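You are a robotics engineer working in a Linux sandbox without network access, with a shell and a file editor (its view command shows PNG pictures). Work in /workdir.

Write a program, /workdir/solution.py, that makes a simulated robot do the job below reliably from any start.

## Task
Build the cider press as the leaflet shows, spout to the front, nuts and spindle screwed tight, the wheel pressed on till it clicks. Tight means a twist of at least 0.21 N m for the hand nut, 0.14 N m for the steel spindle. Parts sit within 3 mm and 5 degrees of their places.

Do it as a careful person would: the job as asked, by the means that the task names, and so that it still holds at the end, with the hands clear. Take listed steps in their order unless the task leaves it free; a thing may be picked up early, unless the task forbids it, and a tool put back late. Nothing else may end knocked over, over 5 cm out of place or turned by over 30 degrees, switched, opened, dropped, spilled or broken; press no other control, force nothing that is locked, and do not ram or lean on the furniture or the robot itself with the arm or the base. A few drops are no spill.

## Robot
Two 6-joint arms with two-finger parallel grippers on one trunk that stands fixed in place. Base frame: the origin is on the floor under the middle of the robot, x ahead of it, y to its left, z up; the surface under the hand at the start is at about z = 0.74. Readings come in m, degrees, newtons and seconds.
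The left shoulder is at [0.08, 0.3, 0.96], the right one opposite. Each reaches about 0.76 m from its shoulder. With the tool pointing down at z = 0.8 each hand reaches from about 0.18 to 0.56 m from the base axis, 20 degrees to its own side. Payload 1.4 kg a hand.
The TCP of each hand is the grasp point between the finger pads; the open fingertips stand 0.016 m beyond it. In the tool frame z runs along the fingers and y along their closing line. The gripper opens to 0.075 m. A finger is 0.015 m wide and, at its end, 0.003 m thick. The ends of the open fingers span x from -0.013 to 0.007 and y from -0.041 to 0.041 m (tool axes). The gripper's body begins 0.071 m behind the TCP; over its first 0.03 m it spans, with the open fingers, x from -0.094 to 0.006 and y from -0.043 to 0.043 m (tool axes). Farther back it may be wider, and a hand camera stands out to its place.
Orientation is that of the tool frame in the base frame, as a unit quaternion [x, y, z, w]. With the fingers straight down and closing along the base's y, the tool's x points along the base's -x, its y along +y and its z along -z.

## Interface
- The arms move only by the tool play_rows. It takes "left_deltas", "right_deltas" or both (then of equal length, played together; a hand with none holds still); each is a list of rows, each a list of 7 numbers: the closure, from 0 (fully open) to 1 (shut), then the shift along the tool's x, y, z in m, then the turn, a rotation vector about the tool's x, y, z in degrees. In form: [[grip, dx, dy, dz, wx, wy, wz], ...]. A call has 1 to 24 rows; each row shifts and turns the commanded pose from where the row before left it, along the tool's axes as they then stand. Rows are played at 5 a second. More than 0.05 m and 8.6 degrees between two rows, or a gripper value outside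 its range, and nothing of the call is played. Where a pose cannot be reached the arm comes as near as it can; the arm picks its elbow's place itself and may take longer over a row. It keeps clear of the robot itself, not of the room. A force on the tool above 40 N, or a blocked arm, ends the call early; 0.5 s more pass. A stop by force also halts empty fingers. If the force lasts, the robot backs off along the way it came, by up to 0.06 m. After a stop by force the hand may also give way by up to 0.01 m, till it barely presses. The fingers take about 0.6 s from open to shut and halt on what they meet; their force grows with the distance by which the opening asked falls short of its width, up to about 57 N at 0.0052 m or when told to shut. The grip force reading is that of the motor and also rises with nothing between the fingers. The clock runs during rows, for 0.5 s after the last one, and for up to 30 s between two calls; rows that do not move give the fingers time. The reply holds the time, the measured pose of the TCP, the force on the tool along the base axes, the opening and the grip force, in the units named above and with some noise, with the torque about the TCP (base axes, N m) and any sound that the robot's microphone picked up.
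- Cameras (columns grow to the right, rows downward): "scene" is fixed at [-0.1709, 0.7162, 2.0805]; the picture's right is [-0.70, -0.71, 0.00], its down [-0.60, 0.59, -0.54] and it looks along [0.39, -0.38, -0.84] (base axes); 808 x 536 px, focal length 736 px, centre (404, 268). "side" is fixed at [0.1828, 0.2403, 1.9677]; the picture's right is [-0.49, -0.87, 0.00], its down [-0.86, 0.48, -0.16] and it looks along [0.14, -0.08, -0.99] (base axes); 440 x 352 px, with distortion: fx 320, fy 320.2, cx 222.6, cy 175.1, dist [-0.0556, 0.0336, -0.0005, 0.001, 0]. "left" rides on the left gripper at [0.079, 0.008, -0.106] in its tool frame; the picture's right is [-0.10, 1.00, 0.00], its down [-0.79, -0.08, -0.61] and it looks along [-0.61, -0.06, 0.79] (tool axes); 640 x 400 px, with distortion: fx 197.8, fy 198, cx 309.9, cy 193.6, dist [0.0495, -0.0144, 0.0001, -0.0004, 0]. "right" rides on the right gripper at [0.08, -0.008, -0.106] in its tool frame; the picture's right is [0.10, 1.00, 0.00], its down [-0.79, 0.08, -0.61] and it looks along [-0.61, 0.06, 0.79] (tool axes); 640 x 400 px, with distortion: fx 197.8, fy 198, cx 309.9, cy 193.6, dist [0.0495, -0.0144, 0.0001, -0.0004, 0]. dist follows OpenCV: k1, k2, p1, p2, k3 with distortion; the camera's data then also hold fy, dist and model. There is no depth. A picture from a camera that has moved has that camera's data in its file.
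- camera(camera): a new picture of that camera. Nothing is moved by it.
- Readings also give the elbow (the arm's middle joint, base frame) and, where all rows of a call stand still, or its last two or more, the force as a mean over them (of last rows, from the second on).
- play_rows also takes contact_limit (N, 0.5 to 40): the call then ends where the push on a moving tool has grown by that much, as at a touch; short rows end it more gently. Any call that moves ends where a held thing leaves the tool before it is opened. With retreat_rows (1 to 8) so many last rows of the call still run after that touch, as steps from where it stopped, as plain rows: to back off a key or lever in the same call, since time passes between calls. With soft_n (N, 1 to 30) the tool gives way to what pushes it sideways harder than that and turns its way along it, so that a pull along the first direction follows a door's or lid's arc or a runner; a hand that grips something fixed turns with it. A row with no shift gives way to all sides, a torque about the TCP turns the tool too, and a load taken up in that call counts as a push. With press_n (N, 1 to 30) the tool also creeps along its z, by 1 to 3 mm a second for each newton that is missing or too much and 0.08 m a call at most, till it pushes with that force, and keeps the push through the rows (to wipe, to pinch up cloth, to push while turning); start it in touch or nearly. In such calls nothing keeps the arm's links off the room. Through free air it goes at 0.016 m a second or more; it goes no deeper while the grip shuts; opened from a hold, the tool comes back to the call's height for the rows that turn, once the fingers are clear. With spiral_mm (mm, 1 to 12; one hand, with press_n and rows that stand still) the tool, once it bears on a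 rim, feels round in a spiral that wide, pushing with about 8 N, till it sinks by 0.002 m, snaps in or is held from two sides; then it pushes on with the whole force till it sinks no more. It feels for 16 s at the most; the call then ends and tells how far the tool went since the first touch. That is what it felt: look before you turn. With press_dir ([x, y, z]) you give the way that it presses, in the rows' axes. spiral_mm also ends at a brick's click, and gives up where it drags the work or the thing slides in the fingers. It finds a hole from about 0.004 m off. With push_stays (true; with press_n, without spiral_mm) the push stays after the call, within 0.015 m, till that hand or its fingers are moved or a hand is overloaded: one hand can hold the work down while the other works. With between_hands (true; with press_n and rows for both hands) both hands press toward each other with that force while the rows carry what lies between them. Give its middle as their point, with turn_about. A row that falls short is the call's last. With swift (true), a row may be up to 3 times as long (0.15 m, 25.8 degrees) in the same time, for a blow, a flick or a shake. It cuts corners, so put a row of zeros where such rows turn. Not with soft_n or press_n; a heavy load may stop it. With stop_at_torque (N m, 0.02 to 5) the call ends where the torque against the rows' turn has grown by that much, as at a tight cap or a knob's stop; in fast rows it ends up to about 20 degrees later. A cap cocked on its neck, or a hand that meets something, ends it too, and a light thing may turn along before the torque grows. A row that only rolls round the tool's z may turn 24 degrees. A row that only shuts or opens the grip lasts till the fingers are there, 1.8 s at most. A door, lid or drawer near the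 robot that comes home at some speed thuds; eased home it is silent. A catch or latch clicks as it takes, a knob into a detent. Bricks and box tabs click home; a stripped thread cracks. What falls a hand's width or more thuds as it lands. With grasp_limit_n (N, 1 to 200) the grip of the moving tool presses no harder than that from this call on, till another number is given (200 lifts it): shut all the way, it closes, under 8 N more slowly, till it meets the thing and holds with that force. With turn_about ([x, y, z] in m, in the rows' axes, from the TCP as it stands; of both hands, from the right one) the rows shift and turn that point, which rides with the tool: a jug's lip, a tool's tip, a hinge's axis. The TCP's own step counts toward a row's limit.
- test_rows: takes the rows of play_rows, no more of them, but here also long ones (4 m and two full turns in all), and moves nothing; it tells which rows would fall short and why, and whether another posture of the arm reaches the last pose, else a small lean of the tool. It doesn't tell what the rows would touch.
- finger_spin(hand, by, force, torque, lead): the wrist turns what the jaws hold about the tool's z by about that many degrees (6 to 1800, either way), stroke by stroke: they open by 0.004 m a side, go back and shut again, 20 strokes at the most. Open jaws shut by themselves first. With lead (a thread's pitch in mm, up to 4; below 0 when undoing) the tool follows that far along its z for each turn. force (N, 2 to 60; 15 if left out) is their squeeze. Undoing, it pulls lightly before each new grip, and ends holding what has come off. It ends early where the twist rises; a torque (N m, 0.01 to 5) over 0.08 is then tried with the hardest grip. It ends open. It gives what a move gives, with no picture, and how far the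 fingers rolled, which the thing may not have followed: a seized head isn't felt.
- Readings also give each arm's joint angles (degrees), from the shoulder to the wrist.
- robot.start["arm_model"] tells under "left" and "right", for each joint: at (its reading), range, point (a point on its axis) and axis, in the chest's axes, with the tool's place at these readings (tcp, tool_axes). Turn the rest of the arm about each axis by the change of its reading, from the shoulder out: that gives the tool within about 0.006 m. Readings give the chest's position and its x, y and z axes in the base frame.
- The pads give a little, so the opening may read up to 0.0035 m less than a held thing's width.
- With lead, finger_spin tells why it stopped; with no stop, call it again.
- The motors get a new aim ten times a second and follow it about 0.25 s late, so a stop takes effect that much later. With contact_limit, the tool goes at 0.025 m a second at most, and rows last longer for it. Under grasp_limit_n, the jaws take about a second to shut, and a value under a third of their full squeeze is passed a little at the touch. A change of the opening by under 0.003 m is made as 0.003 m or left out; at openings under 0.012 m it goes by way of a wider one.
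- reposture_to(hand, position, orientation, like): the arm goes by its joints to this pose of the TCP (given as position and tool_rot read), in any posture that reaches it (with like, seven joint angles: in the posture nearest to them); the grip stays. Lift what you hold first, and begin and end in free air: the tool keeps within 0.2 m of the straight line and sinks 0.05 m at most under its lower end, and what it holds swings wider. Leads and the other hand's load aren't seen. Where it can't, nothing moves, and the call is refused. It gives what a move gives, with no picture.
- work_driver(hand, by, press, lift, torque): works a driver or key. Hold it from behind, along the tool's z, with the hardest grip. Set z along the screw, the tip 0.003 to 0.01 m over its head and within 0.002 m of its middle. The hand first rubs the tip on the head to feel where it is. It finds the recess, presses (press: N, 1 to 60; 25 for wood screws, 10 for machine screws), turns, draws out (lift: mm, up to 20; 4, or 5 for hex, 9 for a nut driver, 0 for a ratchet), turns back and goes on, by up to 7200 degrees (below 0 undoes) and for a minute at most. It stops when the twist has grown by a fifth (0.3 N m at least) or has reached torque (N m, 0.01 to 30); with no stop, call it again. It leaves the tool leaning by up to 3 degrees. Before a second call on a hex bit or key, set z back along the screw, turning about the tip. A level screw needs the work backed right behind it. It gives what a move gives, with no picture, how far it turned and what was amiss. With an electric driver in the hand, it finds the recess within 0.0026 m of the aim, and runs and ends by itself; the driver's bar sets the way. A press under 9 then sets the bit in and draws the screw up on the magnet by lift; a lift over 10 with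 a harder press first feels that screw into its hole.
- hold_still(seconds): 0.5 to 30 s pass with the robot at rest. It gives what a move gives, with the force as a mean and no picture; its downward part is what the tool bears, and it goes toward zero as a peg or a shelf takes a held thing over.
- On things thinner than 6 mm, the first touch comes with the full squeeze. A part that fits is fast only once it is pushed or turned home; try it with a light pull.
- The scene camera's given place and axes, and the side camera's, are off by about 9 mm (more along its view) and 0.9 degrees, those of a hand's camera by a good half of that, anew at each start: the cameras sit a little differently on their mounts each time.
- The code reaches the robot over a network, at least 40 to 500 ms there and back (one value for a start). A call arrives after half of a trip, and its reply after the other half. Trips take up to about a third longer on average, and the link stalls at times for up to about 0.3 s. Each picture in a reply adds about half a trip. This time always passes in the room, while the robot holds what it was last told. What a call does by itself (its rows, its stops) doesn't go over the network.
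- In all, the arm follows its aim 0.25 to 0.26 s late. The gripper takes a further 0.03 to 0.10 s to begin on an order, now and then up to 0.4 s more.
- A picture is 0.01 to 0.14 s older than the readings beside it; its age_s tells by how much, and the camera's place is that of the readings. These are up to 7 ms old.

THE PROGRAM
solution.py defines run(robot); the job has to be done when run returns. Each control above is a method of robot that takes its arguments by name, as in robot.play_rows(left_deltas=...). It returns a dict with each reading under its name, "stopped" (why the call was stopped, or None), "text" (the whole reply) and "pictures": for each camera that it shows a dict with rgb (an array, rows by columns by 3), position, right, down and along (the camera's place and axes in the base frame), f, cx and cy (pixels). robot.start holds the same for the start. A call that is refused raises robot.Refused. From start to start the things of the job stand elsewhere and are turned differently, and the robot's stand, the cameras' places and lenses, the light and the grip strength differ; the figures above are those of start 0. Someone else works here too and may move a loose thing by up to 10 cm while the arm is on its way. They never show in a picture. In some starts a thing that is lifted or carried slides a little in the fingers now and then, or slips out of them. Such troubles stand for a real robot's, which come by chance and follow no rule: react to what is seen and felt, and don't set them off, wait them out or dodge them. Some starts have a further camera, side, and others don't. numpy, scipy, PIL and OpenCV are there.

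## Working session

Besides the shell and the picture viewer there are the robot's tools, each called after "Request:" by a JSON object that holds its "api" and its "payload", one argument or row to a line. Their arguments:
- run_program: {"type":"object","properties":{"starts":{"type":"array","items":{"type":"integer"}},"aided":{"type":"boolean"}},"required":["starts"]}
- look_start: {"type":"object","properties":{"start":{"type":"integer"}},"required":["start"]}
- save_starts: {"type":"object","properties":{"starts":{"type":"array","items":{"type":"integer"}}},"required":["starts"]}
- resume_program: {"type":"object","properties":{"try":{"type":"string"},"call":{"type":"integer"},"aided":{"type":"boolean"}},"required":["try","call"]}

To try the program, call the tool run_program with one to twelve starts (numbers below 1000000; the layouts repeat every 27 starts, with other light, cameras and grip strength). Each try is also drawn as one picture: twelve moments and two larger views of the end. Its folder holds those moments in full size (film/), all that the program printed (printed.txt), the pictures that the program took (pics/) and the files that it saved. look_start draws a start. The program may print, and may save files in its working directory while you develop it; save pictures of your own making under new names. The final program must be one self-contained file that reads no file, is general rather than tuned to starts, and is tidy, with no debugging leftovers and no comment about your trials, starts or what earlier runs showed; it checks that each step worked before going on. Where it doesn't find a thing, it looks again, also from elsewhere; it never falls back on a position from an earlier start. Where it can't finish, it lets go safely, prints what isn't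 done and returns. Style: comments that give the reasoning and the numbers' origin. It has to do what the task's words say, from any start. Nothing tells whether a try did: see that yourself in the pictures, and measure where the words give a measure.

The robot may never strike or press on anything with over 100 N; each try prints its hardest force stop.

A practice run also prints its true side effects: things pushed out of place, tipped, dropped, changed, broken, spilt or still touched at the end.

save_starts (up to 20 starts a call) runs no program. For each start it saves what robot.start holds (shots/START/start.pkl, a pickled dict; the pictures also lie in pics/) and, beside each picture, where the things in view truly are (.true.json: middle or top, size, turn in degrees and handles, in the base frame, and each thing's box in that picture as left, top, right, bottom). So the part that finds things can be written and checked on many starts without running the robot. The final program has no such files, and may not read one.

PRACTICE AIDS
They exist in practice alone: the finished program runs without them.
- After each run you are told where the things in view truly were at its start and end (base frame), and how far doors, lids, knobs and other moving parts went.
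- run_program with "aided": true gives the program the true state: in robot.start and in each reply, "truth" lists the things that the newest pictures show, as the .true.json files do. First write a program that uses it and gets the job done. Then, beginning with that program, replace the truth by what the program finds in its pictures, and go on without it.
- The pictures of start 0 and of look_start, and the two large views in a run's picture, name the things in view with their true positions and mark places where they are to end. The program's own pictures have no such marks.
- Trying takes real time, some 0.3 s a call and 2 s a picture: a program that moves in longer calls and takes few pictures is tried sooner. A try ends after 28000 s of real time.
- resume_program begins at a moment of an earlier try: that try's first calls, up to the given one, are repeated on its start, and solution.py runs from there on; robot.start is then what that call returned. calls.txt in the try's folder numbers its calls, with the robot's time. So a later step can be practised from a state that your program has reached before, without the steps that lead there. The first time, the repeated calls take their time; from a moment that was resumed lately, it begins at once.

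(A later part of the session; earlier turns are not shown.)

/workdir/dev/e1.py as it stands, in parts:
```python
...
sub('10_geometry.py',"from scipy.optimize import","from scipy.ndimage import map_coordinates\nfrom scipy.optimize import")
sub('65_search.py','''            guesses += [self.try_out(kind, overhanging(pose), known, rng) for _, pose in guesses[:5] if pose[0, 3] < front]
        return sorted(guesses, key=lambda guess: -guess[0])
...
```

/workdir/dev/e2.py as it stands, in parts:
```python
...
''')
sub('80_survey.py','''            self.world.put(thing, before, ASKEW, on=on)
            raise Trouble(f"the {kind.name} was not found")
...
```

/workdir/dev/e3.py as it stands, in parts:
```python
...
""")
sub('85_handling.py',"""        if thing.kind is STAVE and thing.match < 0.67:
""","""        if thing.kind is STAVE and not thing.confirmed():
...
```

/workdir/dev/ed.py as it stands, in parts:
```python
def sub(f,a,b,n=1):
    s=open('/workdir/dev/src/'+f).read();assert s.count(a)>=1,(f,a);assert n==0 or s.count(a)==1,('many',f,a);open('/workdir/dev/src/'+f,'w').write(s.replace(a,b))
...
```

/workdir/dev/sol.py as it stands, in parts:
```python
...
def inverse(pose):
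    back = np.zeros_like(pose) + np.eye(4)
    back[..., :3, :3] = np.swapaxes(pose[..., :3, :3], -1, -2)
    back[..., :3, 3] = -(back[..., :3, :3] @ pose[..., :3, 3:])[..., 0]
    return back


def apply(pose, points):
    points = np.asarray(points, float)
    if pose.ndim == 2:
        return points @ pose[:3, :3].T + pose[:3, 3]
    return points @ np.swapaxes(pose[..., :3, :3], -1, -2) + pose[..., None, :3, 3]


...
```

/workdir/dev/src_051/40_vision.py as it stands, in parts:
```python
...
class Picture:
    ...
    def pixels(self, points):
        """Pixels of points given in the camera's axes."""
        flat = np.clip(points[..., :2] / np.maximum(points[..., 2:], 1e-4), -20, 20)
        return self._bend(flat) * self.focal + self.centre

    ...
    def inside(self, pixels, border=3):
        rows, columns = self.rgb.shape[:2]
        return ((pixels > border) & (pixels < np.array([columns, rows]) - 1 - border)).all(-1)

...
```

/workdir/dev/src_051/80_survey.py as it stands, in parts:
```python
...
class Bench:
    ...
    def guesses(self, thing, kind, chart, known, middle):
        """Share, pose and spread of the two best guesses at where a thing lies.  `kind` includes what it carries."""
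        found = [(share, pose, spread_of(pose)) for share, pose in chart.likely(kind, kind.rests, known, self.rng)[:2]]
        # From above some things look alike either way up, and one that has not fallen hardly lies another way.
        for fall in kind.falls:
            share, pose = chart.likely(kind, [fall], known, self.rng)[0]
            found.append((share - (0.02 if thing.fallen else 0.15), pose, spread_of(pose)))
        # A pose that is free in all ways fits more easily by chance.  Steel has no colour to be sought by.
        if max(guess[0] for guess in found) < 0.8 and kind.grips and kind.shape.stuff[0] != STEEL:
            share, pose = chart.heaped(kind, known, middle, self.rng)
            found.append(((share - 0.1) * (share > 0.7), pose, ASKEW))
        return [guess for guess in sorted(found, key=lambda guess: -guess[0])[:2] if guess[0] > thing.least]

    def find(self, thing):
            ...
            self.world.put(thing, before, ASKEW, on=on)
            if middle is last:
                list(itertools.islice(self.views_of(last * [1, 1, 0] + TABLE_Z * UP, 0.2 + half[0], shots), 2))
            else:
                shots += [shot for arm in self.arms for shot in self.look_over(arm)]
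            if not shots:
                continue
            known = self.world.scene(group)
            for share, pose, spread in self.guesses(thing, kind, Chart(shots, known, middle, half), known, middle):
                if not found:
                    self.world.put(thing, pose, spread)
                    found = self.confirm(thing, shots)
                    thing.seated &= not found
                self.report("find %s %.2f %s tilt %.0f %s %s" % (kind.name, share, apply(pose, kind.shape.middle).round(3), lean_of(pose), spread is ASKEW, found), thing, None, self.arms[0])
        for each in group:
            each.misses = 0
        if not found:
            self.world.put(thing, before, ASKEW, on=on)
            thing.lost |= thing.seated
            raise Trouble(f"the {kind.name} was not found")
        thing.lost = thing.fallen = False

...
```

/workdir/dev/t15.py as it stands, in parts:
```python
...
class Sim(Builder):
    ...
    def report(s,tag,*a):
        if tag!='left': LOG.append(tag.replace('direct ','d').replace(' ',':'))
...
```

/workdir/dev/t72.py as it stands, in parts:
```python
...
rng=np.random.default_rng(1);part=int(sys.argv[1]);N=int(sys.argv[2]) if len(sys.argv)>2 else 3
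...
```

```bash
cd /workdir/dev; python - <<'E'
from ed import *
sub('80_survey.py','"""Share, pose and spread of the two best guesses','"""Pose and spread of the two best guesses')
sub('80_survey.py','return [guess for guess in sorted(found, key=lambda guess: -guess[0])[:2] if guess[0] > thing.least]','return [guess for share, *guess in sorted(found, key=lambda guess: -guess[0])[:2] if share > thing.least]')
sub('80_survey.py','for share, pose, spread in self.guesses(','for pose, spread in self.guesses(')
sub('80_survey.py','''self.report("find %s %.2f %s tilt %.0f %s %s" % (kind.name, share, apply''','''self.report("find %s %s tilt %.0f %s %s" % (kind.name, apply''')
E
python build.py; python final.py ../tmp/final_test.py; cat embed.py; awk 'length>130{print FILENAME": "FNR": "length}' ../tmp/final_test.py; cat src/00_head.py; cat src/88_screwing.py
```

```text
longest 132 lines 2878 over 130: [667, 1496, 2113, 2436]
['run = np.abs(change * np.cumprod(ways[::-1] == ways[-1], 0)[::-1]).sum(0)', 'went = (run > 1) | ((self.joints - start) * ways[-1] > 0.12) & (len(stops) == 1)', '# A grip of 25 N slips at about 0.5 N m, so a stroke that runs into the seat does no harm.', 'print(f"The {kind.name} stays {size(self.drift(seat.thing)) / MM:.1f} mm off the axis.")', 'print(f"While fitting the {seat.kind.name}: {trouble}.")', 'def run(robot):', 'print("The cider press is built.")', 'print(f"Given up: {trouble}.  Not done: {\', \'.join(left) or \'all of it\'}.")']
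"""solution.py = the dev harness in one file"""
out="import sys,types\n"
for m in ('sol','devrun','full'):
    out+="m=sys.modules[%r]=types.ModuleType(%r);exec(compile(%r,%r,'exec'),m.__dict__)\n"%(m,m,open(m+'.py').read(),'/workdir/dev/%s.py'%m)
open('../solution.py','w').write(out+"def run(robot): sys.modules['full'].whole(robot)\n")
../tmp/final_test.py: 667: 131
../tmp/final_test.py: 1496: 132
../tmp/final_test.py: 2113: 132
../tmp/final_test.py: 2436: 131
"""Builds the cider press of the leaflet: pan, ring, eight staves, hoop, ram, beam, two nuts, spindle, wheel.

The arms' readings are off by millimetres and degrees, while the parts fit to about one millimetre.  So all is done
by sight: the edges of known shapes in the hand cameras' pictures feed one Kalman filter, which holds the errors of
both arms and the poses of all things.  Each part is taken with a hold that suits its seat, watched on its way in,
and looked at again once the hand has let go.  After a mishap the things are found anew and the step is repeated.
"""
# --------------------------------------------------------------------------------------
# Screwing.  An upright tool does not reach the threads, so the leaning hand swings round them.
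# --------------------------------------------------------------------------------------

# A grip of 25 N slips at about 0.5 N m, so a stroke that runs into the seat does no harm.
RUNNING_GRIP = 25
# How far a part on its thread may be off what a stroke should have made of it.
STROKE = (0.0001, 0.0001, 0.0004, 0.1, 0.1, 3)


class Thread:
    """Pitch, and height on the base at which the part comes to bear, in mm; the twist that is asked for in N m."""

    def __init__(self, pitch, home, tight):
        self.pitch, self.home = pitch * MM, home * MM
        # The joints' friction alone reads as up to 0.1 N m, and the twist should hold with half to spare.
        self.reading = 1.5 * tight + 0.12


class Screwer(Fetcher):
    def best_stroke(self, thing, travel, whim):
        """The arm, hold and length for strokes that can go on till the part has sunk by `travel`."""
        kind, (grips, holds), strokes = thing.kind, holds_of(thing.kind), []
        for arm in self.arms:
            site = Site(arm, kind, moved(thing.pose, -travel * UP), travel, self.world.scene([thing]), grips == grips[0])
            costs = site.costs + self.rng.uniform(0, whim, site.costs.shape)
            # A stroke ends on a like turn of the part, so that the next grip meets two flats again.
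            for count in range(1, 1 + kind.turns * 135 // 360):
                costs = np.maximum(site.costs, np.roll(costs, 1, 0))
                turn, hold = np.unravel_index(costs.argmin(), costs.shape)
                length = count * 360 / kind.turns
                strokes.append((costs.min() + 200 / length, arm, kind.alike[turn] @ holds[hold], length))
        cost, arm, hold, length = min(strokes, key=lambda stroke: stroke[0])
        if not np.isfinite(cost):
            raise NoWay(f"no hand can turn the {kind.name}")
        return arm, hold, length

    def screw(self, thing, thread, whim):
        """Turn a part down its thread, and on till it is tight."""

        def to_go():
            return (inverse(self.base.pose) @ thing.pose)[2, 3] - thread.home

        def arc(start, end):
            yaws = np.linspace(start, end, 2 + int(abs(end - start) / 7))[1:]
            return arm.joints_to(thing.pose @ turn_z(-yaws) @ shift(z=-thread.pitch * yaws / 360 * (end > start)) @ hold)

        arm, hold, length = self.best_stroke(thing, max(to_go(), 0.001), whim)
        self.reach_for(thing, arm, thing.kind.grips[0], hold)
        lead, first = thread.pitch * length / 360, thing.pose
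        self.report("strokes %s %d tilt %d" % (arm.hand, length, lean_of(hold @ turn_x(180))), thing, None, arm)
        for stroke in range(int(max(to_go(), 0) / lead + 900 / length)):
            # A picture tells the height to about 1.5 mm.  Near the seat the twist is felt every few degrees.
            near, turned, twist = to_go() < lead + 0.0017 + 0.001 * whim, 0, 0
            # The part lags the hand a little.  Every stroke ends at the same place, so that this does not add up.
            end = length + yaw_of(inverse(first) @ thing.pose)
            self.shut_on(thing, arm, 200 if near else RUNNING_GRIP)
            while turned < end and twist < thread.reading:
                further = min(turned + (end if not near else 10 if twist < 0.1 else 5), end)
                arm.follow(arc(turned, further), free=False, press=1.5 * (stroke < 3))
                turned, twist = further, arm.reply[arm.hand + "_torque"][2]
                self.report("turn %d %.1f %.2f %.1f" % (stroke, turned, twist, to_go() / MM), thing, None, arm)
            if twist >= thread.reading:
                arm.push([0])
                thing.pose = thing.pose @ turn_z(-turned) @ shift(z=-thread.pitch * turned / 360)
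                self.back_off(arm)
                self.world.loosen(thing, STROKE)
                self.look(arm)
                if to_go() > 0.003:
                    raise Trouble(f"the {thing.kind.name} sticks {to_go() / MM:.0f} mm above its seat")
                return
            arm.set_fingers(arm.grip.opening)
            thing.pose = thing.pose @ turn_z(length - end) @ shift(z=-lead)
            arm.follow(arc(length, 0))
            arm.pin()
            self.world.loosen(thing, STROKE)
            self.look(arm)
            arm.settle(thing.pose @ hold, 0.0015, tries=2)
        raise Trouble(f"the {thing.kind.name} did not get tight")
```

```bash
cd /workdir/dev; for n in 667 1496 2113 2436; do sed -n ${n}p ../tmp/final_test.py; done
```

```text
        outline = (stuff[0] != stuff[1]) | (which[0] != which[1]) | (np.abs(((hits[1] - hits[0]) * normal).sum(-1)).max(0) > 0.004)
        shots = [shot for shot in self.shots if shot.picture.inside(shot.picture.pixels(apply(inverse(shot.picture.pose), middle)))]
        """Let the other camera see a held thing from the side, and tell whether it did.  Its own hardly tells how far off it is."""
        wanted = (thing.kind.alike[self.rng.integers(thing.kind.turns, size=(2, len(seconds)))] @ holds[seconds]).reshape(-1, 4, 4)
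```

```bash
cd /workdir/dev; python - <<'E'
from ed import *
sub('40_vision.py','''        outline = (stuff[0] != stuff[1]) | (which[0] != which[1]) | (np.abs(((hits[1] - hits[0]) * normal).sum(-1)).max(0) > 0.004)''',
'''        drop = np.abs(((hits[1] - hits[0]) * normal).sum(-1)).max(0)
        outline = (stuff[0] != stuff[1]) | (which[0] != which[1]) | (drop > 0.004)''')
sub('65_search.py','''        shots = [shot for shot in self.shots if shot.picture.inside(shot.picture.pixels(apply(inverse(shot.picture.pose), middle)))]''',
'''        shots = [shot for shot in self.shots
                 if shot.picture.inside(shot.picture.pixels(apply(inverse(shot.picture.pose), middle)))]''')
sub('85_handling.py','''"""Let the other camera see a held thing from the side, and tell whether it did.  Its own hardly tells how far off it is."""''',
'''"""Show a held thing to the other camera, since its own hardly tells its distance.  Returns whether it was seen."""''')
sub('87_fetching.py','''        wanted = (thing.kind.alike[self.rng.integers(thing.kind.turns, size=(2, len(seconds)))] @ holds[seconds]).reshape(-1, 4, 4)''',
'''        wanted = (self.rng.choice(thing.kind.alike, (2, len(seconds))) @ holds[seconds]).reshape(-1, 4, 4)''')
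E
grep -n "drop" src/40_vision.py; python build.py; python final.py ../tmp/final_test.py | head -1; timeout 100 python t72.py 0 1 | tail -4; python embed.py; rm -rf src_058; cp -r src src_058
```

```text
156:        drop = np.abs(((hits[1] - hits[0]) * normal).sum(-1)).max(0)
157:        outline = (stuff[0] != stuff[1]) | (which[0] != which[1]) | (drop > 0.004)
longest 130 lines 2880 over 130: []
419 [ 0.55 -0.43] takes [('r', 2.4)] gives [('l', 0.6), ('r', 1.8)] direct inf hand 6.7 stop inf  1s
422 [ 0.45 -0.27] takes [('r', 2.1)] gives [('l', 0.3), ('r', 0.5)] direct 8.8 hand 6.0 stop inf  3s
424 [ 0.51 -0.2 ] takes [('r', 2.2)] gives [('l', 0.4), ('r', 0.4)] direct inf hand 6.4 stop inf  2s
finite 6 6
```

Request:
{"api": "run_program", "payload": {
  "starts": [427,428,430,432,433,434,435,437,441,445,447,450]
}}

```text
start 427: the program ran to its end; ended at 3625 s after 1810 calls; force stops 0; side effects: none; picture: runs/058_start427/film.png
truly, at the start (base frame, m): juice pan middle [0.49, 0.422, 0.752], turned -180.0 degrees; slotted ring middle [0.674, 0.325, 0.75], turned 89.0 degrees; oak stave middle [0.424, -0.106, 0.798], turned -98.0 degrees; oak stave middle [0.417, -0.16, 0.798], turned -98.0 degrees; oak stave middle [0.409, -0.213, 0.798], turned -98.0 degrees; oak stave middle [0.402, -0.267, 0.798], turned -98.0 degrees; oak stave middle [0.473, -0.113, 0.798], turned -98.0 degrees; oak stave middle [0.466, -0.166, 0.798], turned -98.0 degrees; oak stave middle [0.459, -0.22, 0.798], turned -98.0 degrees; oak stave middle [0.452, -0.273, 0.798], turned -98.0 degrees; top hoop middle [0.73, -0.143, 0.749], turned 145.0 degrees; wooden ram middle [0.735, -0.439, 0.798], turned -57.0 degrees; cross beam middle [0.418, 0.088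, 0.751], turned -84.0 degrees; hand nut middle [0.397, 0.521, 0.749], turned -81.0 degrees; hand nut middle [0.414, 0.267, 0.749], turned -86.0 degrees; steel spindle middle [0.411, -0.426, 0.751], turned -105.0 degrees
truly, at the end (base frame, m): juice pan middle [0.578, 0.099, 0.774], turned -91.0 degrees; slotted ring middle [0.595, 0.1, 0.776], turned 89.0 degrees; oak stave middle [0.638, 0.141, 0.82], turned -47.0 degrees; oak stave middle [0.551, 0.058, 0.82], turned -46.0 degrees; oak stave middle [0.655, 0.098, 0.82], turned -92.0 degrees; oak stave middle [0.593, 0.04, 0.82], turned 178.0 degrees; oak stave middle [0.596, 0.16, 0.82], turned -2.0 degrees; oak stave middle [0.636, 0.056, 0.82], turned -137.0 degrees; oak stave middle [0.534, 0.101, 0.82], turned -91.0 degrees; oak stave middle [0.553, 0.143, 0.82], turned -136.0 degrees; top hoop middle [0.594, 0.099, 0.867], turned -47.0 degrees; wooden ram middle [0.596, 0.1, 0.832], turned -1.0 degrees; cross beam middle [0.595, 0.101, 0.916], turned 90.0 degrees; hand nut middle [0.595, 0.222, 0.936], turned 152.0 degrees; hand nut middle [0.595, -0.022, 0.936], turned -171.0 degrees; steel spindle middle [0.595, 0.101, 0.93], turned -180.0 degrees
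!! call 113 heard None stopped stopped in row 7 (left hand): the held thing left the tool; the commanded pose  | pan: the left arm was stopped: stopped in row 7 (left hand): the held thing left the tool; the commanded pose  | !! call 581 heard None stopped stopped in row 5 (right hand): the held thing left the tool; the commanded pose | hoop: the right arm was stopped: stopped in row 5 (right hand): the held thing left the tool; the commanded po | !! call 1805 heard snap  | BUILT | RESULT done 17 failures [(0, 'pan', 1), (10, 'hoop', 1)] time 4028 wait 3611 robot 3625 calls 1810 rss 251

start 428: the program ran to its end; ended at 1064 s after 581 calls; force stops 0; side effects: none; picture: runs/058_start428/film.png
truly, at the start (base frame, m): juice pan middle [0.49, 0.322, 0.752], turned -180.0 degrees; slotted ring middle [0.69, 0.269, 0.75], turned -8.0 degrees; oak stave middle [0.414, -0.223, 0.798], turned -97.0 degrees; oak stave middle [0.408, -0.277, 0.798], turned -97.0 degrees; oak stave middle [0.401, -0.33, 0.798], turned -97.0 degrees; oak stave middle [0.395, -0.384, 0.798], turned -97.0 degrees; oak stave middle [0.464, -0.229, 0.798], turned -97.0 degrees; oak stave middle [0.458, -0.283, 0.798], turned -97.0 degrees; oak stave middle [0.451, -0.336, 0.798], turned -97.0 degrees; oak stave middle [0.444, -0.39, 0.798], turned -97.0 degrees; top hoop middle [0.71, -0.257, 0.749], turned -165.0 degrees; wooden ram middle [0.653, -0.498, 0.798], turned 110.0 degrees; cross beam middle [0.393, 0.003, 0.751], turned -92.0 degrees; hand nut middle [0.42, 0.438, 0.749], turned -106.0 degrees; hand nut middle [0.421, 0.179, 0.749], turned -82.0 degrees; steel spindle middle [0.459, -0.572, 0.751], turned 148.0 degrees
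truly, at the end (base frame, m): juice pan middle [0.58, 0.001, 0.774], turned -90.0 degrees; slotted ring middle [0.597, 0.001, 0.776], turned -46.0 degrees; oak stave middle [0.598, 0.061, 0.82], turned -1.0 degrees; oak stave middle [0.553, -0.04, 0.82], turned -46.0 degrees; oak stave middle [0.401, -0.33, 0.798], turned -97.0 degrees; oak stave middle [0.556, 0.045, 0.82], turned 44.0 degrees; oak stave middle [0.64, 0.043, 0.82], turned -46.0 degrees; oak stave middle [0.638, -0.042, 0.82], turned -136.0 degrees; oak stave middle [0.657, 0.0, 0.82], turned -91.0 degrees; oak stave middle [0.537, 0.002, 0.82], turned 89.0 degrees; top hoop middle [0.71, -0.257, 0.749], turned -165.0 degrees; wooden ram middle [0.653, -0.498, 0.798], turned 110.0 degrees; cross beam middle [0.393, 0.003, 0.751], turned -92.0 degrees; hand nut middle [0.42, 0.438, 0.749], turned -106.0 degrees; hand nut middle [0.421, 0.179, 0.749], turned -82.0 degrees; steel spindle middle [0.459, -0.572, 0.751], turned 148.0 degrees
stave: the stave cannot be brought to its place as it is held. | stave: there is no place to set the stave down. | RESULT done 8 failures [(8, 'stave', 13)] time 1449 wait 1064 robot 1064 calls 581 rss 249

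start 430: the program ran to its end; ended at 6673 s after 3344 calls; force stops 0; side effects: none; picture: runs/058_start430/film.png
truly, at the start (base frame, m): juice pan middle [0.49, 0.522, 0.752], turned -180.0 degrees; slotted ring middle [0.717, 0.46, 0.75], turned 156.0 degrees; oak stave middle [0.44, -0.031, 0.798], turned -97.0 degrees; oak stave middle [0.433, -0.084, 0.798], turned -97.0 degrees; oak stave middle [0.427, -0.138, 0.798], turned -97.0 degrees; oak stave middle [0.42, -0.192, 0.798], turned -97.0 degrees; oak stave middle [0.489, -0.037, 0.798], turned -97.0 degrees; oak stave middle [0.483, -0.09, 0.798], turned -97.0 degrees; oak stave middle [0.476, -0.144, 0.798], turned -97.0 degrees; oak stave middle [0.47, -0.198, 0.798], turned -97.0 degrees; top hoop middle [0.684, -0.099, 0.749], turned 36.0 degrees; wooden ram middle [0.671, -0.286, 0.798], turned 116.0 degrees; cross beam middle [0.398, 0.18, 0.751], turned -94.0 degrees; hand nut middle [0.425, 0.658, 0.749], turned -82.0 degrees; hand nut middle [0.404, 0.364, 0.749], turned -89.0 degrees; steel spindle middle [0.433, -0.342, 0.753], turned 75.0 degrees
truly, at the end (base frame, m): juice pan middle [0.577, 0.199, 0.774], turned -90.0 degrees; slotted ring middle [0.594, 0.2, 0.776], turned 135.0 degrees; oak stave middle [0.594, 0.26, 0.82], turned 0.0 degrees; oak stave middle [0.636, 0.243, 0.82], turned -45.0 degrees; oak stave middle [0.534, 0.2, 0.82], turned -90.0 degrees; oak stave middle [0.594, 0.14, 0.82], turned 0.0 degrees; oak stave middle [0.551, 0.157, 0.82], turned -45.0 degrees; oak stave middle [0.654, 0.2, 0.82], turned -90.0 degrees; oak stave middle [0.637, 0.157, 0.82], turned -135.0 degrees; oak stave middle [0.552, 0.242, 0.82], turned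 45.0 degrees; top hoop middle [0.594, 0.199, 0.867], turned 134.0 degrees; wooden ram middle [0.595, 0.2, 0.832], turned 141.0 degrees; cross beam middle [0.595, 0.201, 0.916], turned 90.0 degrees; hand nut middle [0.595, 0.078, 0.936], turned -158.0 degrees; hand nut middle [0.595, 0.322, 0.936], turned -176.0 degrees; steel spindle middle [0.595, 0.201, 0.93], turned -74.0 degrees
stave: the stave did not go into its seat. | stave: the stave cannot be brought to its place as it is held. | stave: the stave did not go into its seat. | spindle: the spindle is not where it was. | !! call 3339 heard snap  | BUILT | RESULT done 17 failures [(4, 'stave', 9), (15, 'spindle', 1)] time 7864 wait 7277 robot 6672 calls 3344 rss 252

start 432: the program ran to its end; ended at 2844 s after 1593 calls; force stops 0; side effects: none; picture: runs/058_start432/film.png
truly, at the start (base frame, m): juice pan middle [0.39, 0.422, 0.752], turned -180.0 degrees; slotted ring middle [0.616, 0.355, 0.75], turned 120.0 degrees; oak stave middle [0.299, -0.105, 0.798], turned -90.0 degrees; oak stave middle [0.299, -0.159, 0.798], turned -90.0 degrees; oak stave middle [0.299, -0.213, 0.798], turned -90.0 degrees; oak stave middle [0.299, -0.267, 0.798], turned -90.0 degrees; oak stave middle [0.349, -0.105, 0.798], turned -90.0 degrees; oak stave middle [0.349, -0.159, 0.798], turned -90.0 degrees; oak stave middle [0.349, -0.213, 0.798], turned -90.0 degrees; oak stave middle [0.349, -0.267, 0.798], turned -90.0 degrees; top hoop middle [0.537, -0.157, 0.749], turned 26.0 degrees; wooden ram middle [0.461, -0.354, 0.798], turned 89.0 degrees; cross beam middle [0.311, 0.08, 0.751], turned -94.0 degrees; hand nut middle [0.329, 0.549, 0.749], turned -113.0 degrees; hand nut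 middle [0.392, 0.281, 0.749], turned -89.0 degrees; steel spindle middle [0.298, -0.366, 0.751], turned -77.0 degrees
truly, at the end (base frame, m): juice pan middle [0.478, 0.1, 0.774], turned -90.0 degrees; slotted ring middle [0.494, 0.1, 0.776], turned 90.0 degrees; oak stave middle [0.494, 0.16, 0.82], turned 0.0 degrees; oak stave middle [0.451, 0.058, 0.82], turned -45.0 degrees; oak stave middle [0.452, 0.142, 0.82], turned 45.0 degrees; oak stave middle [0.434, 0.1, 0.82], turned -90.0 degrees; oak stave middle [0.554, 0.1, 0.82], turned -90.0 degrees; oak stave middle [0.536, 0.142, 0.82], turned -45.0 degrees; oak stave middle [0.536, 0.057, 0.82], turned -135.0 degrees; oak stave middle [0.493, 0.04, 0.82], turned 0.0 degrees; top hoop middle [0.494, 0.1, 0.867], turned 0.0 degrees; wooden ram middle [0.495, 0.1, 0.832], turned 168.0 degrees; cross beam middle [0.494, 0.1, 0.916], turned 90.0 degrees; hand nut middle [0.495, -0.022, 0.936], turned 106.0 degrees; hand nut middle [0.495, 0.222, 0.936], turned -114.0 degrees; steel spindle middle [0.494, 0.1, 0.93], turned -136.0 degrees
beam: the beam cannot be brought to its place as it is held. | !! call 1588 heard snap  | BUILT | RESULT done 17 failures [(12, 'beam', 1)] time 3533 wait 3025 robot 2844 calls 1593 rss 253

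start 433: the program ran to its end; ended at 3561 s after 1759 calls; force stops 0; side effects: none; picture: runs/058_start433/film.png
truly, at the start (base frame, m): juice pan middle [0.39, 0.472, 0.752], turned -180.0 degrees; slotted ring middle [0.616, 0.4, 0.75], turned 115.0 degrees; oak stave middle [0.301, -0.063, 0.798], turned -94.0 degrees; oak stave middle [0.297, -0.116, 0.798], turned -94.0 degrees; oak stave middle [0.294, -0.17, 0.798], turned -94.0 degrees; oak stave middle [0.291, -0.224, 0.798], turned -94.0 degrees; oak stave middle [0.351, -0.066, 0.798], turned -94.0 degrees; oak stave middle [0.347, -0.12, 0.798], turned -94.0 degrees; oak stave middle [0.344, -0.174, 0.798], turned -94.0 degrees; oak stave middle [0.34, -0.227, 0.798], turned -94.0 degrees; top hoop middle [0.612, -0.133, 0.749], turned 143.0 degrees; wooden ram middle [0.596, -0.371, 0.798], turned -101.0 degrees; cross beam middle [0.288, 0.165, 0.751], turned -88.0 degrees; hand nut middle [0.289, 0.611, 0.749], turned -76.0 degrees; hand nut middle [0.344, 0.316, 0.749], turned -100.0 degrees; steel spindle middle [0.426, -0.43, 0.751], turned -23.0 degrees
truly, at the end (base frame, m): juice pan middle [0.479, 0.15, 0.774], turned -91.0 degrees; slotted ring middle [0.496, 0.15, 0.776], turned 89.0 degrees; oak stave middle [0.453, 0.108, 0.82], turned -46.0 degrees; oak stave middle [0.54, 0.192, 0.82], turned -45.0 degrees; oak stave middle [0.538, 0.107, 0.82], turned 44.0 degrees; oak stave middle [0.454, 0.193, 0.82], turned 44.0 degrees; oak stave middle [0.497, 0.21, 0.82], turned -1.0 degrees; oak stave middle [0.556, 0.149, 0.82], turned -91.0 degrees; oak stave middle [0.436, 0.151, 0.82], turned -91.0 degrees; oak stave middle [0.496, 0.09, 0.82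], turned -1.0 degrees; top hoop middle [0.496, 0.15, 0.867], turned 180.0 degrees; wooden ram middle [0.495, 0.149, 0.832], turned -53.0 degrees; cross beam middle [0.494, 0.149, 0.916], turned 90.0 degrees; hand nut middle [0.495, 0.028, 0.936], turned 154.0 degrees; hand nut middle [0.495, 0.272, 0.936], turned -94.0 degrees; steel spindle middle [0.494, 0.149, 0.93], turned -134.0 degrees
beam: the beam is not where it was. | beam: the beam cannot be brought to its place as it is held. | !! call 1754 heard snap  | BUILT | RESULT done 17 failures [(12, 'beam', 2)] time 4182 wait 3633 robot 3560 calls 1759 rss 249

start 434: the program ran to its end; ended at 2158 s after 1184 calls; force stops 0; side effects: cp beam is still touched; cp beam does not stay where it was left; picture: runs/058_start434/film.png
truly, at the start (base frame, m): juice pan middle [0.492, 0.421, 0.752], turned 180.0 degrees; slotted ring middle [0.694, 0.365, 0.75], turned -13.0 degrees; oak stave middle [0.4, -0.107, 0.798], turned -92.0 degrees; oak stave middle [0.398, -0.161, 0.798], turned -92.0 degrees; oak stave middle [0.396, -0.215, 0.798], turned -92.0 degrees; oak stave middle [0.394, -0.269, 0.798], turned -92.0 degrees; oak stave middle [0.45, -0.109, 0.798], turned -92.0 degrees; oak stave middle [0.448, -0.163, 0.798], turned -92.0 degrees; oak stave middle [0.446, -0.217, 0.798], turned -92.0 degrees; oak stave middle [0.444, -0.271, 0.798], turned -92.0 degrees; top hoop middle [0.658, -0.183, 0.749], turned 154.0 degrees; wooden ram middle [0.558, -0.377, 0.798], turned -176.0 degrees; cross beam middle [0.424, 0.081, 0.751], turned -87.0 degrees; hand nut middle [0.448, 0.58, 0.749], turned -69.0 degrees; hand nut middle [0.402, 0.27, 0.749], turned -82.0 degrees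; steel spindle middle [0.392, -0.368, 0.751], turned -164.0 degrees
truly, at the end (base frame, m): juice pan middle [0.575, 0.1, 0.774], turned -89.0 degrees; slotted ring middle [0.592, 0.1, 0.776], turned -42.0 degrees; oak stave middle [0.633, 0.144, 0.82], turned -42.0 degrees; oak stave middle [0.589, 0.16, 0.82], turned 3.0 degrees; oak stave middle [0.637, 0.059, 0.82], turned -132.0 degrees; oak stave middle [0.533, 0.096, 0.82], turned -87.0 degrees; oak stave middle [0.653, 0.103, 0.82], turned -87.0 degrees; oak stave middle [0.552, 0.056, 0.82], turned -42.0 degrees; oak stave middle [0.548, 0.14, 0.82], turned -132.0 degrees; oak stave middle [0.595, 0.04, 0.82], turned -178.0 degrees; top hoop middle [0.594, 0.1, 0.867], turned 138.0 degrees; wooden ram middle [0.594, 0.1, 0.832], turned -112.0 degrees; cross beam middle [0.566, 0.073, 0.97], turned -85.0 degrees; hand nut middle [0.448, 0.58, 0.749], turned -69.0 degrees; hand nut middle [0.402, 0.27, 0.749], turned -82.0 degrees; steel spindle middle [0.392, -0.368, 0.751], turned -164.0 degrees
stave: the fingers closed to 2 mm on the pan. | stave: the fingers closed to 3 mm on the pan. | !! call 835 heard None stopped stopped in row 5 (right hand): the held thing left the tool; the commanded pose | ram: the right arm was stopped: stopped in row 5 (right hand): the held thing left the tool; the commanded pos | ram: the ram did not go into its seat. | ... | !! call 1178 heard None stopped stopped in row 11 (right hand): the arm was blocked; the commanded pose is now | !! call 1183 heard None stopped stopped in row 10 (right hand): the arm was blocked; the commanded pose is now | RESULT done 12 failures [(9, 'stave', 5), (11, 'ram', 2), (12, 'beam', 11)] time 2920 wait 2443 robot 2158 cal rss 252

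start 435: the program ran to its end; ended at 2692 s after 1394 calls; force stops 0; side effects: none; picture: runs/058_start435/film.png
truly, at the start (base frame, m): juice pan middle [0.39, 0.372, 0.752], turned -180.0 degrees; slotted ring middle [0.601, 0.299, 0.75], turned -169.0 degrees; oak stave middle [0.349, -0.15, 0.798], turned -91.0 degrees; oak stave middle [0.349, -0.204, 0.798], turned -91.0 degrees; oak stave middle [0.348, -0.258, 0.798], turned -91.0 degrees; oak stave middle [0.347, -0.312, 0.798], turned -91.0 degrees; oak stave middle [0.399, -0.151, 0.798], turned -91.0 degrees; oak stave middle [0.398, -0.205, 0.798], turned -91.0 degrees; oak stave middle [0.398, -0.259, 0.798], turned -91.0 degrees; oak stave middle [0.397, -0.313, 0.798], turned -91.0 degrees; top hoop middle [0.557, -0.178, 0.749], turned 38.0 degrees; wooden ram middle [0.568, -0.439, 0.798], turned -75.0 degrees; cross beam middle [0.311, 0.043, 0.751], turned -96.0 degrees; hand nut middle [0.31, 0.505, 0.749], turned -114.0 degrees; hand nut middle [0.338, 0.224, 0.749], turned -10.0 degrees; steel spindle middle [0.425, -0.405, 0.751], turned 112.0 degrees
truly, at the end (base frame, m): juice pan middle [0.478, 0.05, 0.774], turned -90.0 degrees; slotted ring middle [0.495, 0.049, 0.776], turned 179.0 degrees; oak stave middle [0.538, 0.091, 0.82], turned -45.0 degrees; oak stave middle [0.496, 0.109, 0.82], turned 0.0 degrees; oak stave middle [0.452, 0.007, 0.82], turned -45.0 degrees; oak stave middle [0.494, -0.011, 0.82], turned -1.0 degrees; oak stave middle [0.555, 0.048, 0.82], turned -90.0 degrees; oak stave middle [0.537, 0.006, 0.82], turned -136.0 degrees; oak stave middle [0.453, 0.092, 0.82], turned -136.0 degrees; oak stave middle [0.435, 0.049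, 0.82], turned 89.0 degrees; top hoop middle [0.495, 0.049, 0.867], turned 45.0 degrees; wooden ram middle [0.495, 0.05, 0.832], turned -10.0 degrees; cross beam middle [0.495, 0.049, 0.916], turned -90.0 degrees; hand nut middle [0.495, 0.172, 0.936], turned 166.0 degrees; hand nut middle [0.495, -0.072, 0.936], turned -57.0 degrees; steel spindle middle [0.425, -0.405, 0.751], turned 112.0 degrees
stave: the stave stands on top of the ring. | spindle: the spindle was not found. | spindle: the spindle is not where it was. | spindle: the spindle is out of reach. | RESULT done 15 failures [(8, 'stave', 1), (15, 'spindle', 11)] time 3228 wait 2673 robot 2692 calls 1394 rss 251

start 437: the program ran to its end; ended at 3336 s after 1917 calls; force stops 0; side effects: none; picture: runs/058_start437/film.png
truly, at the start (base frame, m): juice pan middle [0.49, 0.322, 0.752], turned -180.0 degrees; slotted ring middle [0.718, 0.387, 0.75], turned -15.0 degrees; oak stave middle [0.409, -0.224, 0.798], turned -93.0 degrees; oak stave middle [0.406, -0.278, 0.798], turned -93.0 degrees; oak stave middle [0.403, -0.332, 0.798], turned -93.0 degrees; oak stave middle [0.4, -0.386, 0.798], turned -93.0 degrees; oak stave middle [0.459, -0.227, 0.798], turned -93.0 degrees; oak stave middle [0.456, -0.281, 0.798], turned -93.0 degrees; oak stave middle [0.453, -0.335, 0.798], turned -93.0 degrees; oak stave middle [0.45, -0.388, 0.798], turned -93.0 degrees; top hoop middle [0.638, -0.29, 0.749], turned -58.0 degrees; wooden ram middle [0.597, -0.489, 0.798], turned 62.0 degrees; cross beam middle [0.414, -0.016, 0.751], turned 109.0 degrees; hand nut middle [0.411, 0.42, 0.749], turned -64.0 degrees; hand nut middle [0.436, 0.172, 0.749], turned -92.0 degrees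; steel spindle middle [0.462, -0.541, 0.751], turned 23.0 degrees
truly, at the end (base frame, m): juice pan middle [0.578, 0.001, 0.774], turned -89.0 degrees; slotted ring middle [0.595, 0.0, 0.776], turned -43.0 degrees; oak stave middle [0.639, -0.04, 0.82], turned -133.0 degrees; oak stave middle [0.597, -0.06, 0.82], turned -178.0 degrees; oak stave middle [0.554, -0.043, 0.82], turned -43.0 degrees; oak stave middle [0.55, 0.041, 0.82], turned 47.0 degrees; oak stave middle [0.593, 0.06, 0.82], turned 2.0 degrees; oak stave middle [0.535, -0.002, 0.82], turned -88.0 degrees; oak stave middle [0.635, 0.045, 0.82], turned -43.0 degrees; oak stave middle [0.655, 0.003, 0.82], turned -88.0 degrees; top hoop middle [0.595, 0.0, 0.867], turned -43.0 degrees; wooden ram middle [0.594, -0.001, 0.832], turned 125.0 degrees; cross beam middle [0.594, -0.001, 0.916], turned 90.0 degrees; hand nut middle [0.595, 0.122, 0.936], turned -162.0 degrees; hand nut middle [0.595, -0.122, 0.936], turned -158.0 degrees; steel spindle middle [0.594, -0.001, 0.93], turned -149.0 degrees
!! call 744 heard None stopped stopped in row 7 (right hand): the held thing left the tool; the commanded pose | hoop: the right arm was stopped: stopped in row 7 (right hand): the held thing left the tool; the commanded po | !! call 775 heard None stopped stopped in row 5 (right hand): the held thing left the tool; the commanded pose | hoop: the right arm was stopped: stopped in row 5 (right hand): the held thing left the tool; the commanded po | !! call 1912 heard snap  | BUILT | RESULT done 17 failures [(10, 'hoop', 2)] time 4023 wait 3572 robot 3336 calls 1917 rss 266

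start 441: the program ran to its end; ended at 3404 s after 1760 calls; force stops 0; side effects: none; picture: runs/058_start441/film.png
truly, at the start (base frame, m): juice pan middle [0.44, 0.422, 0.752], turned -180.0 degrees; slotted ring middle [0.667, 0.409, 0.75], turned -42.0 degrees; oak stave middle [0.425, -0.127, 0.798], turned -93.0 degrees; oak stave middle [0.423, -0.181, 0.798], turned -93.0 degrees; oak stave middle [0.42, -0.235, 0.798], turned -93.0 degrees; oak stave middle [0.417, -0.289, 0.798], turned -93.0 degrees; oak stave middle [0.475, -0.129, 0.798], turned -93.0 degrees; oak stave middle [0.472, -0.183, 0.798], turned -93.0 degrees; oak stave middle [0.47, -0.237, 0.798], turned -93.0 degrees; oak stave middle [0.467, -0.291, 0.798], turned -93.0 degrees; top hoop middle [0.746, -0.219, 0.749], turned -94.0 degrees; wooden ram middle [0.608, -0.394, 0.798], turned -126.0 degrees; cross beam middle [0.358, 0.115, 0.751], turned -92.0 degrees; hand nut middle [0.346, 0.564, 0.749], turned -108.0 degrees; hand nut middle [0.358, 0.285, 0.749], turned -90.0 degrees; steel spindle middle [0.435, -0.396, 0.751], turned 164.0 degrees
truly, at the end (base frame, m): juice pan middle [0.529, 0.099, 0.774], turned -90.0 degrees; slotted ring middle [0.546, 0.099, 0.776], turned -43.0 degrees; oak stave middle [0.586, 0.143, 0.82], turned -43.0 degrees; oak stave middle [0.605, 0.102, 0.82], turned -88.0 degrees; oak stave middle [0.505, 0.055, 0.82], turned -43.0 degrees; oak stave middle [0.548, 0.039, 0.82], turned -178.0 degrees; oak stave middle [0.59, 0.059, 0.82], turned -133.0 degrees; oak stave middle [0.543, 0.159, 0.82], turned 2.0 degrees; oak stave middle [0.486, 0.097, 0.82], turned -88.0 degrees; oak stave middle [0.501,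 0.14, 0.82], turned -133.0 degrees; top hoop middle [0.545, 0.099, 0.867], turned -88.0 degrees; wooden ram middle [0.545, 0.099, 0.832], turned -79.0 degrees; cross beam middle [0.546, 0.1, 0.916], turned -90.0 degrees; hand nut middle [0.545, -0.022, 0.936], turned -160.0 degrees; hand nut middle [0.545, 0.222, 0.936], turned 174.0 degrees; steel spindle middle [0.546, 0.1, 0.93], turned 89.0 degrees
spindle: the spindle cannot be brought to its place as it is held. | !! call 1755 heard snap  | BUILT | RESULT done 17 failures [(15, 'spindle', 1)] time 4036 wait 3565 robot 3404 calls 1760 rss 249

start 445: the program ran to its end; ended at 3026 s after 1742 calls; force stops 0; side effects: none; picture: runs/058_start445/film.png
truly, at the start (base frame, m): juice pan middle [0.49, 0.522, 0.752], turned -180.0 degrees; slotted ring middle [0.703, 0.633, 0.75], turned -178.0 degrees; oak stave middle [0.401, -0.045, 0.798], turned -89.0 degrees; oak stave middle [0.402, -0.099, 0.798], turned -89.0 degrees; oak stave middle [0.403, -0.153, 0.798], turned -89.0 degrees; oak stave middle [0.404, -0.207, 0.798], turned -89.0 degrees; oak stave middle [0.451, -0.045, 0.798], turned -89.0 degrees; oak stave middle [0.452, -0.099, 0.798], turned -89.0 degrees; oak stave middle [0.453, -0.153, 0.798], turned -89.0 degrees; oak stave middle [0.454, -0.207, 0.798], turned -89.0 degrees; top hoop middle [0.687, -0.072, 0.749], turned -50.0 degrees; wooden ram middle [0.574, -0.322, 0.798], turned 173.0 degrees; cross beam middle [0.423, 0.149, 0.751], turned -98.0 degrees; hand nut middle [0.4, 0.631, 0.749], turned -98.0 degrees; hand nut middle [0.39, 0.339, 0.749], turned -91.0 degrees; steel spindle middle [0.54, -0.176, 0.751], turned -57.0 degrees
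truly, at the end (base frame, m): juice pan middle [0.578, 0.201, 0.774], turned -89.0 degrees; slotted ring middle [0.595, 0.201, 0.776], turned 138.0 degrees; oak stave middle [0.635, 0.246, 0.82], turned -42.0 degrees; oak stave middle [0.592, 0.261, 0.82], turned 3.0 degrees; oak stave middle [0.598, 0.141, 0.82], turned 3.0 degrees; oak stave middle [0.639, 0.161, 0.82], turned -132.0 degrees; oak stave middle [0.655, 0.204, 0.82], turned -87.0 degrees; oak stave middle [0.535, 0.198, 0.82], turned -87.0 degrees; oak stave middle [0.55, 0.242, 0.82], turned 48.0 degrees; oak stave middle [0.554, 0.157, 0.82], turned -42.0 degrees; top hoop middle [0.594, 0.201, 0.867], turned 3.0 degrees; wooden ram middle [0.594, 0.2, 0.832], turned -170.0 degrees; cross beam middle [0.595, 0.2, 0.916], turned 90.0 degrees; hand nut middle [0.595, 0.078, 0.936], turned 136.0 degrees; hand nut middle [0.595, 0.322, 0.936], turned -74.0 degrees; steel spindle middle [0.595, 0.2, 0.93], turned -134.0 degrees
!! call 1737 heard snap  | BUILT | RESULT done 17 failures [] time 3677 wait 3205 robot 3026 calls 1742 rss 252

start 447: the program ran to its end; ended at 2949 s after 1319 calls; force stops 0; side effects: none; picture: runs/058_start447/film.png
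truly, at the start (base frame, m): juice pan middle [0.39, 0.372, 0.752], turned -180.0 degrees; slotted ring middle [0.581, 0.374, 0.75], turned 8.0 degrees; oak stave middle [0.344, -0.194, 0.798], turned -95.0 degrees; oak stave middle [0.339, -0.247, 0.798], turned -95.0 degrees; oak stave middle [0.335, -0.301, 0.798], turned -95.0 degrees; oak stave middle [0.33, -0.355, 0.798], turned -95.0 degrees; oak stave middle [0.393, -0.198, 0.798], turned -95.0 degrees; oak stave middle [0.389, -0.252, 0.798], turned -95.0 degrees; oak stave middle [0.384, -0.305, 0.798], turned -95.0 degrees; oak stave middle [0.38, -0.359, 0.798], turned -95.0 degrees; top hoop middle [0.662, -0.195, 0.749], turned 47.0 degrees; wooden ram middle [0.6, -0.383, 0.798], turned -74.0 degrees; cross beam middle [0.335, 0.023, 0.751], turned -94.0 degrees; hand nut middle [0.32, 0.481, 0.749], turned -113.0 degrees; hand nut middle [0.338, 0.207, 0.749], turned -106.0 degrees; steel spindle middle [0.438, -0.104, 0.766], turned -41.0 degrees
truly, at the end (base frame, m): juice pan middle [0.478, 0.05, 0.774], turned -90.0 degrees; slotted ring middle [0.495, 0.051, 0.776], turned 0.0 degrees; oak stave middle [0.538, 0.093, 0.82], turned -45.0 degrees; oak stave middle [0.496, 0.111, 0.82], turned 0.0 degrees; oak stave middle [0.453, 0.008, 0.82], turned -45.0 degrees; oak stave middle [0.435, 0.051, 0.82], turned 90.0 degrees; oak stave middle [0.555, 0.05, 0.82], turned -91.0 degrees; oak stave middle [0.537, 0.008, 0.82], turned -135.0 degrees; oak stave middle [0.453, 0.093, 0.82], turned -136.0 degrees; oak stave middle [0.495, -0.009, 0.82], turned 0.0 degrees; top hoop middle [0.496, 0.05, 0.867], turned 45.0 degrees; wooden ram middle [0.495, 0.05, 0.832], turned -15.0 degrees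; cross beam middle [0.495, 0.049, 0.916], turned 90.0 degrees; hand nut middle [0.495, 0.172, 0.936], turned 162.0 degrees; hand nut middle [0.495, -0.072, 0.936], turned -147.0 degrees; steel spindle middle [0.438, -0.104, 0.766], turned -41.0 degrees
!! call 663 heard None stopped stopped in row 11 (left hand): the held thing left the tool; the commanded pose | beam: the left arm was stopped: stopped in row 11 (left hand): the held thing left the tool; the commanded pos | spindle: the spindle is out of reach. | RESULT done 15 failures [(12, 'beam', 1), (15, 'spindle', 12)] time 3376 wait 2840 robot 2949 calls 1319 rss 251

start 450: the program ran to its end; ended at 3041 s after 1707 calls; force stops 0; side effects: none; picture: runs/058_start450/film.png
truly, at the start (base frame, m): juice pan middle [0.49, 0.472, 0.752], turned -180.0 degrees; slotted ring middle [0.687, 0.44, 0.75], turned 90.0 degrees; oak stave middle [0.403, -0.047, 0.798], turned -93.0 degrees; oak stave middle [0.401, -0.1, 0.798], turned -93.0 degrees; oak stave middle [0.398, -0.154, 0.798], turned -93.0 degrees; oak stave middle [0.395, -0.208, 0.798], turned -93.0 degrees; oak stave middle [0.453, -0.049, 0.798], turned -93.0 degrees; oak stave middle [0.45, -0.103, 0.798], turned -93.0 degrees; oak stave middle [0.448, -0.157, 0.798], turned -93.0 degrees; oak stave middle [0.445, -0.211, 0.798], turned -93.0 degrees; top hoop middle [0.695, -0.196, 0.749], turned -141.0 degrees; wooden ram middle [0.597, -0.398, 0.798], turned -102.0 degrees; cross beam middle [0.437, 0.141, 0.751], turned -95.0 degrees; hand nut middle [0.444, 0.589, 0.749], turned -51.0 degrees; hand nut middle [0.391, 0.318, 0.749], turned -83.0 degrees; steel spindle middle [0.482, -0.435, 0.751], turned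 -49.0 degrees
truly, at the end (base frame, m): juice pan middle [0.578, 0.15, 0.774], turned -91.0 degrees; slotted ring middle [0.595, 0.149, 0.776], turned 91.0 degrees; oak stave middle [0.593, 0.209, 0.82], turned 1.0 degrees; oak stave middle [0.636, 0.193, 0.82], turned -43.0 degrees; oak stave middle [0.535, 0.148, 0.82], turned -89.0 degrees; oak stave middle [0.553, 0.106, 0.82], turned -44.0 degrees; oak stave middle [0.551, 0.191, 0.82], turned 47.0 degrees; oak stave middle [0.655, 0.15, 0.82], turned -89.0 degrees; oak stave middle [0.638, 0.108, 0.82], turned -134.0 degrees; oak stave middle [0.596, 0.089, 0.82], turned 2.0 degrees; top hoop middle [0.594, 0.149, 0.867], turned -89.0 degrees; wooden ram middle [0.596, 0.151, 0.832], turned -54.0 degrees; cross beam middle [0.596, 0.15, 0.916], turned 90.0 degrees; hand nut middle [0.595, 0.028, 0.936], turned -169.0 degrees; hand nut middle [0.595, 0.272, 0.936], turned -53.0 degrees; steel spindle middle [0.596, 0.15, 0.93], turned 151.0 degrees
nut: the nut is not where it was. | !! call 1702 heard snap  | BUILT | RESULT done 17 failures [(13, 'nut', 1)] time 3571 wait 3089 robot 3041 calls 1707 rss 252
```

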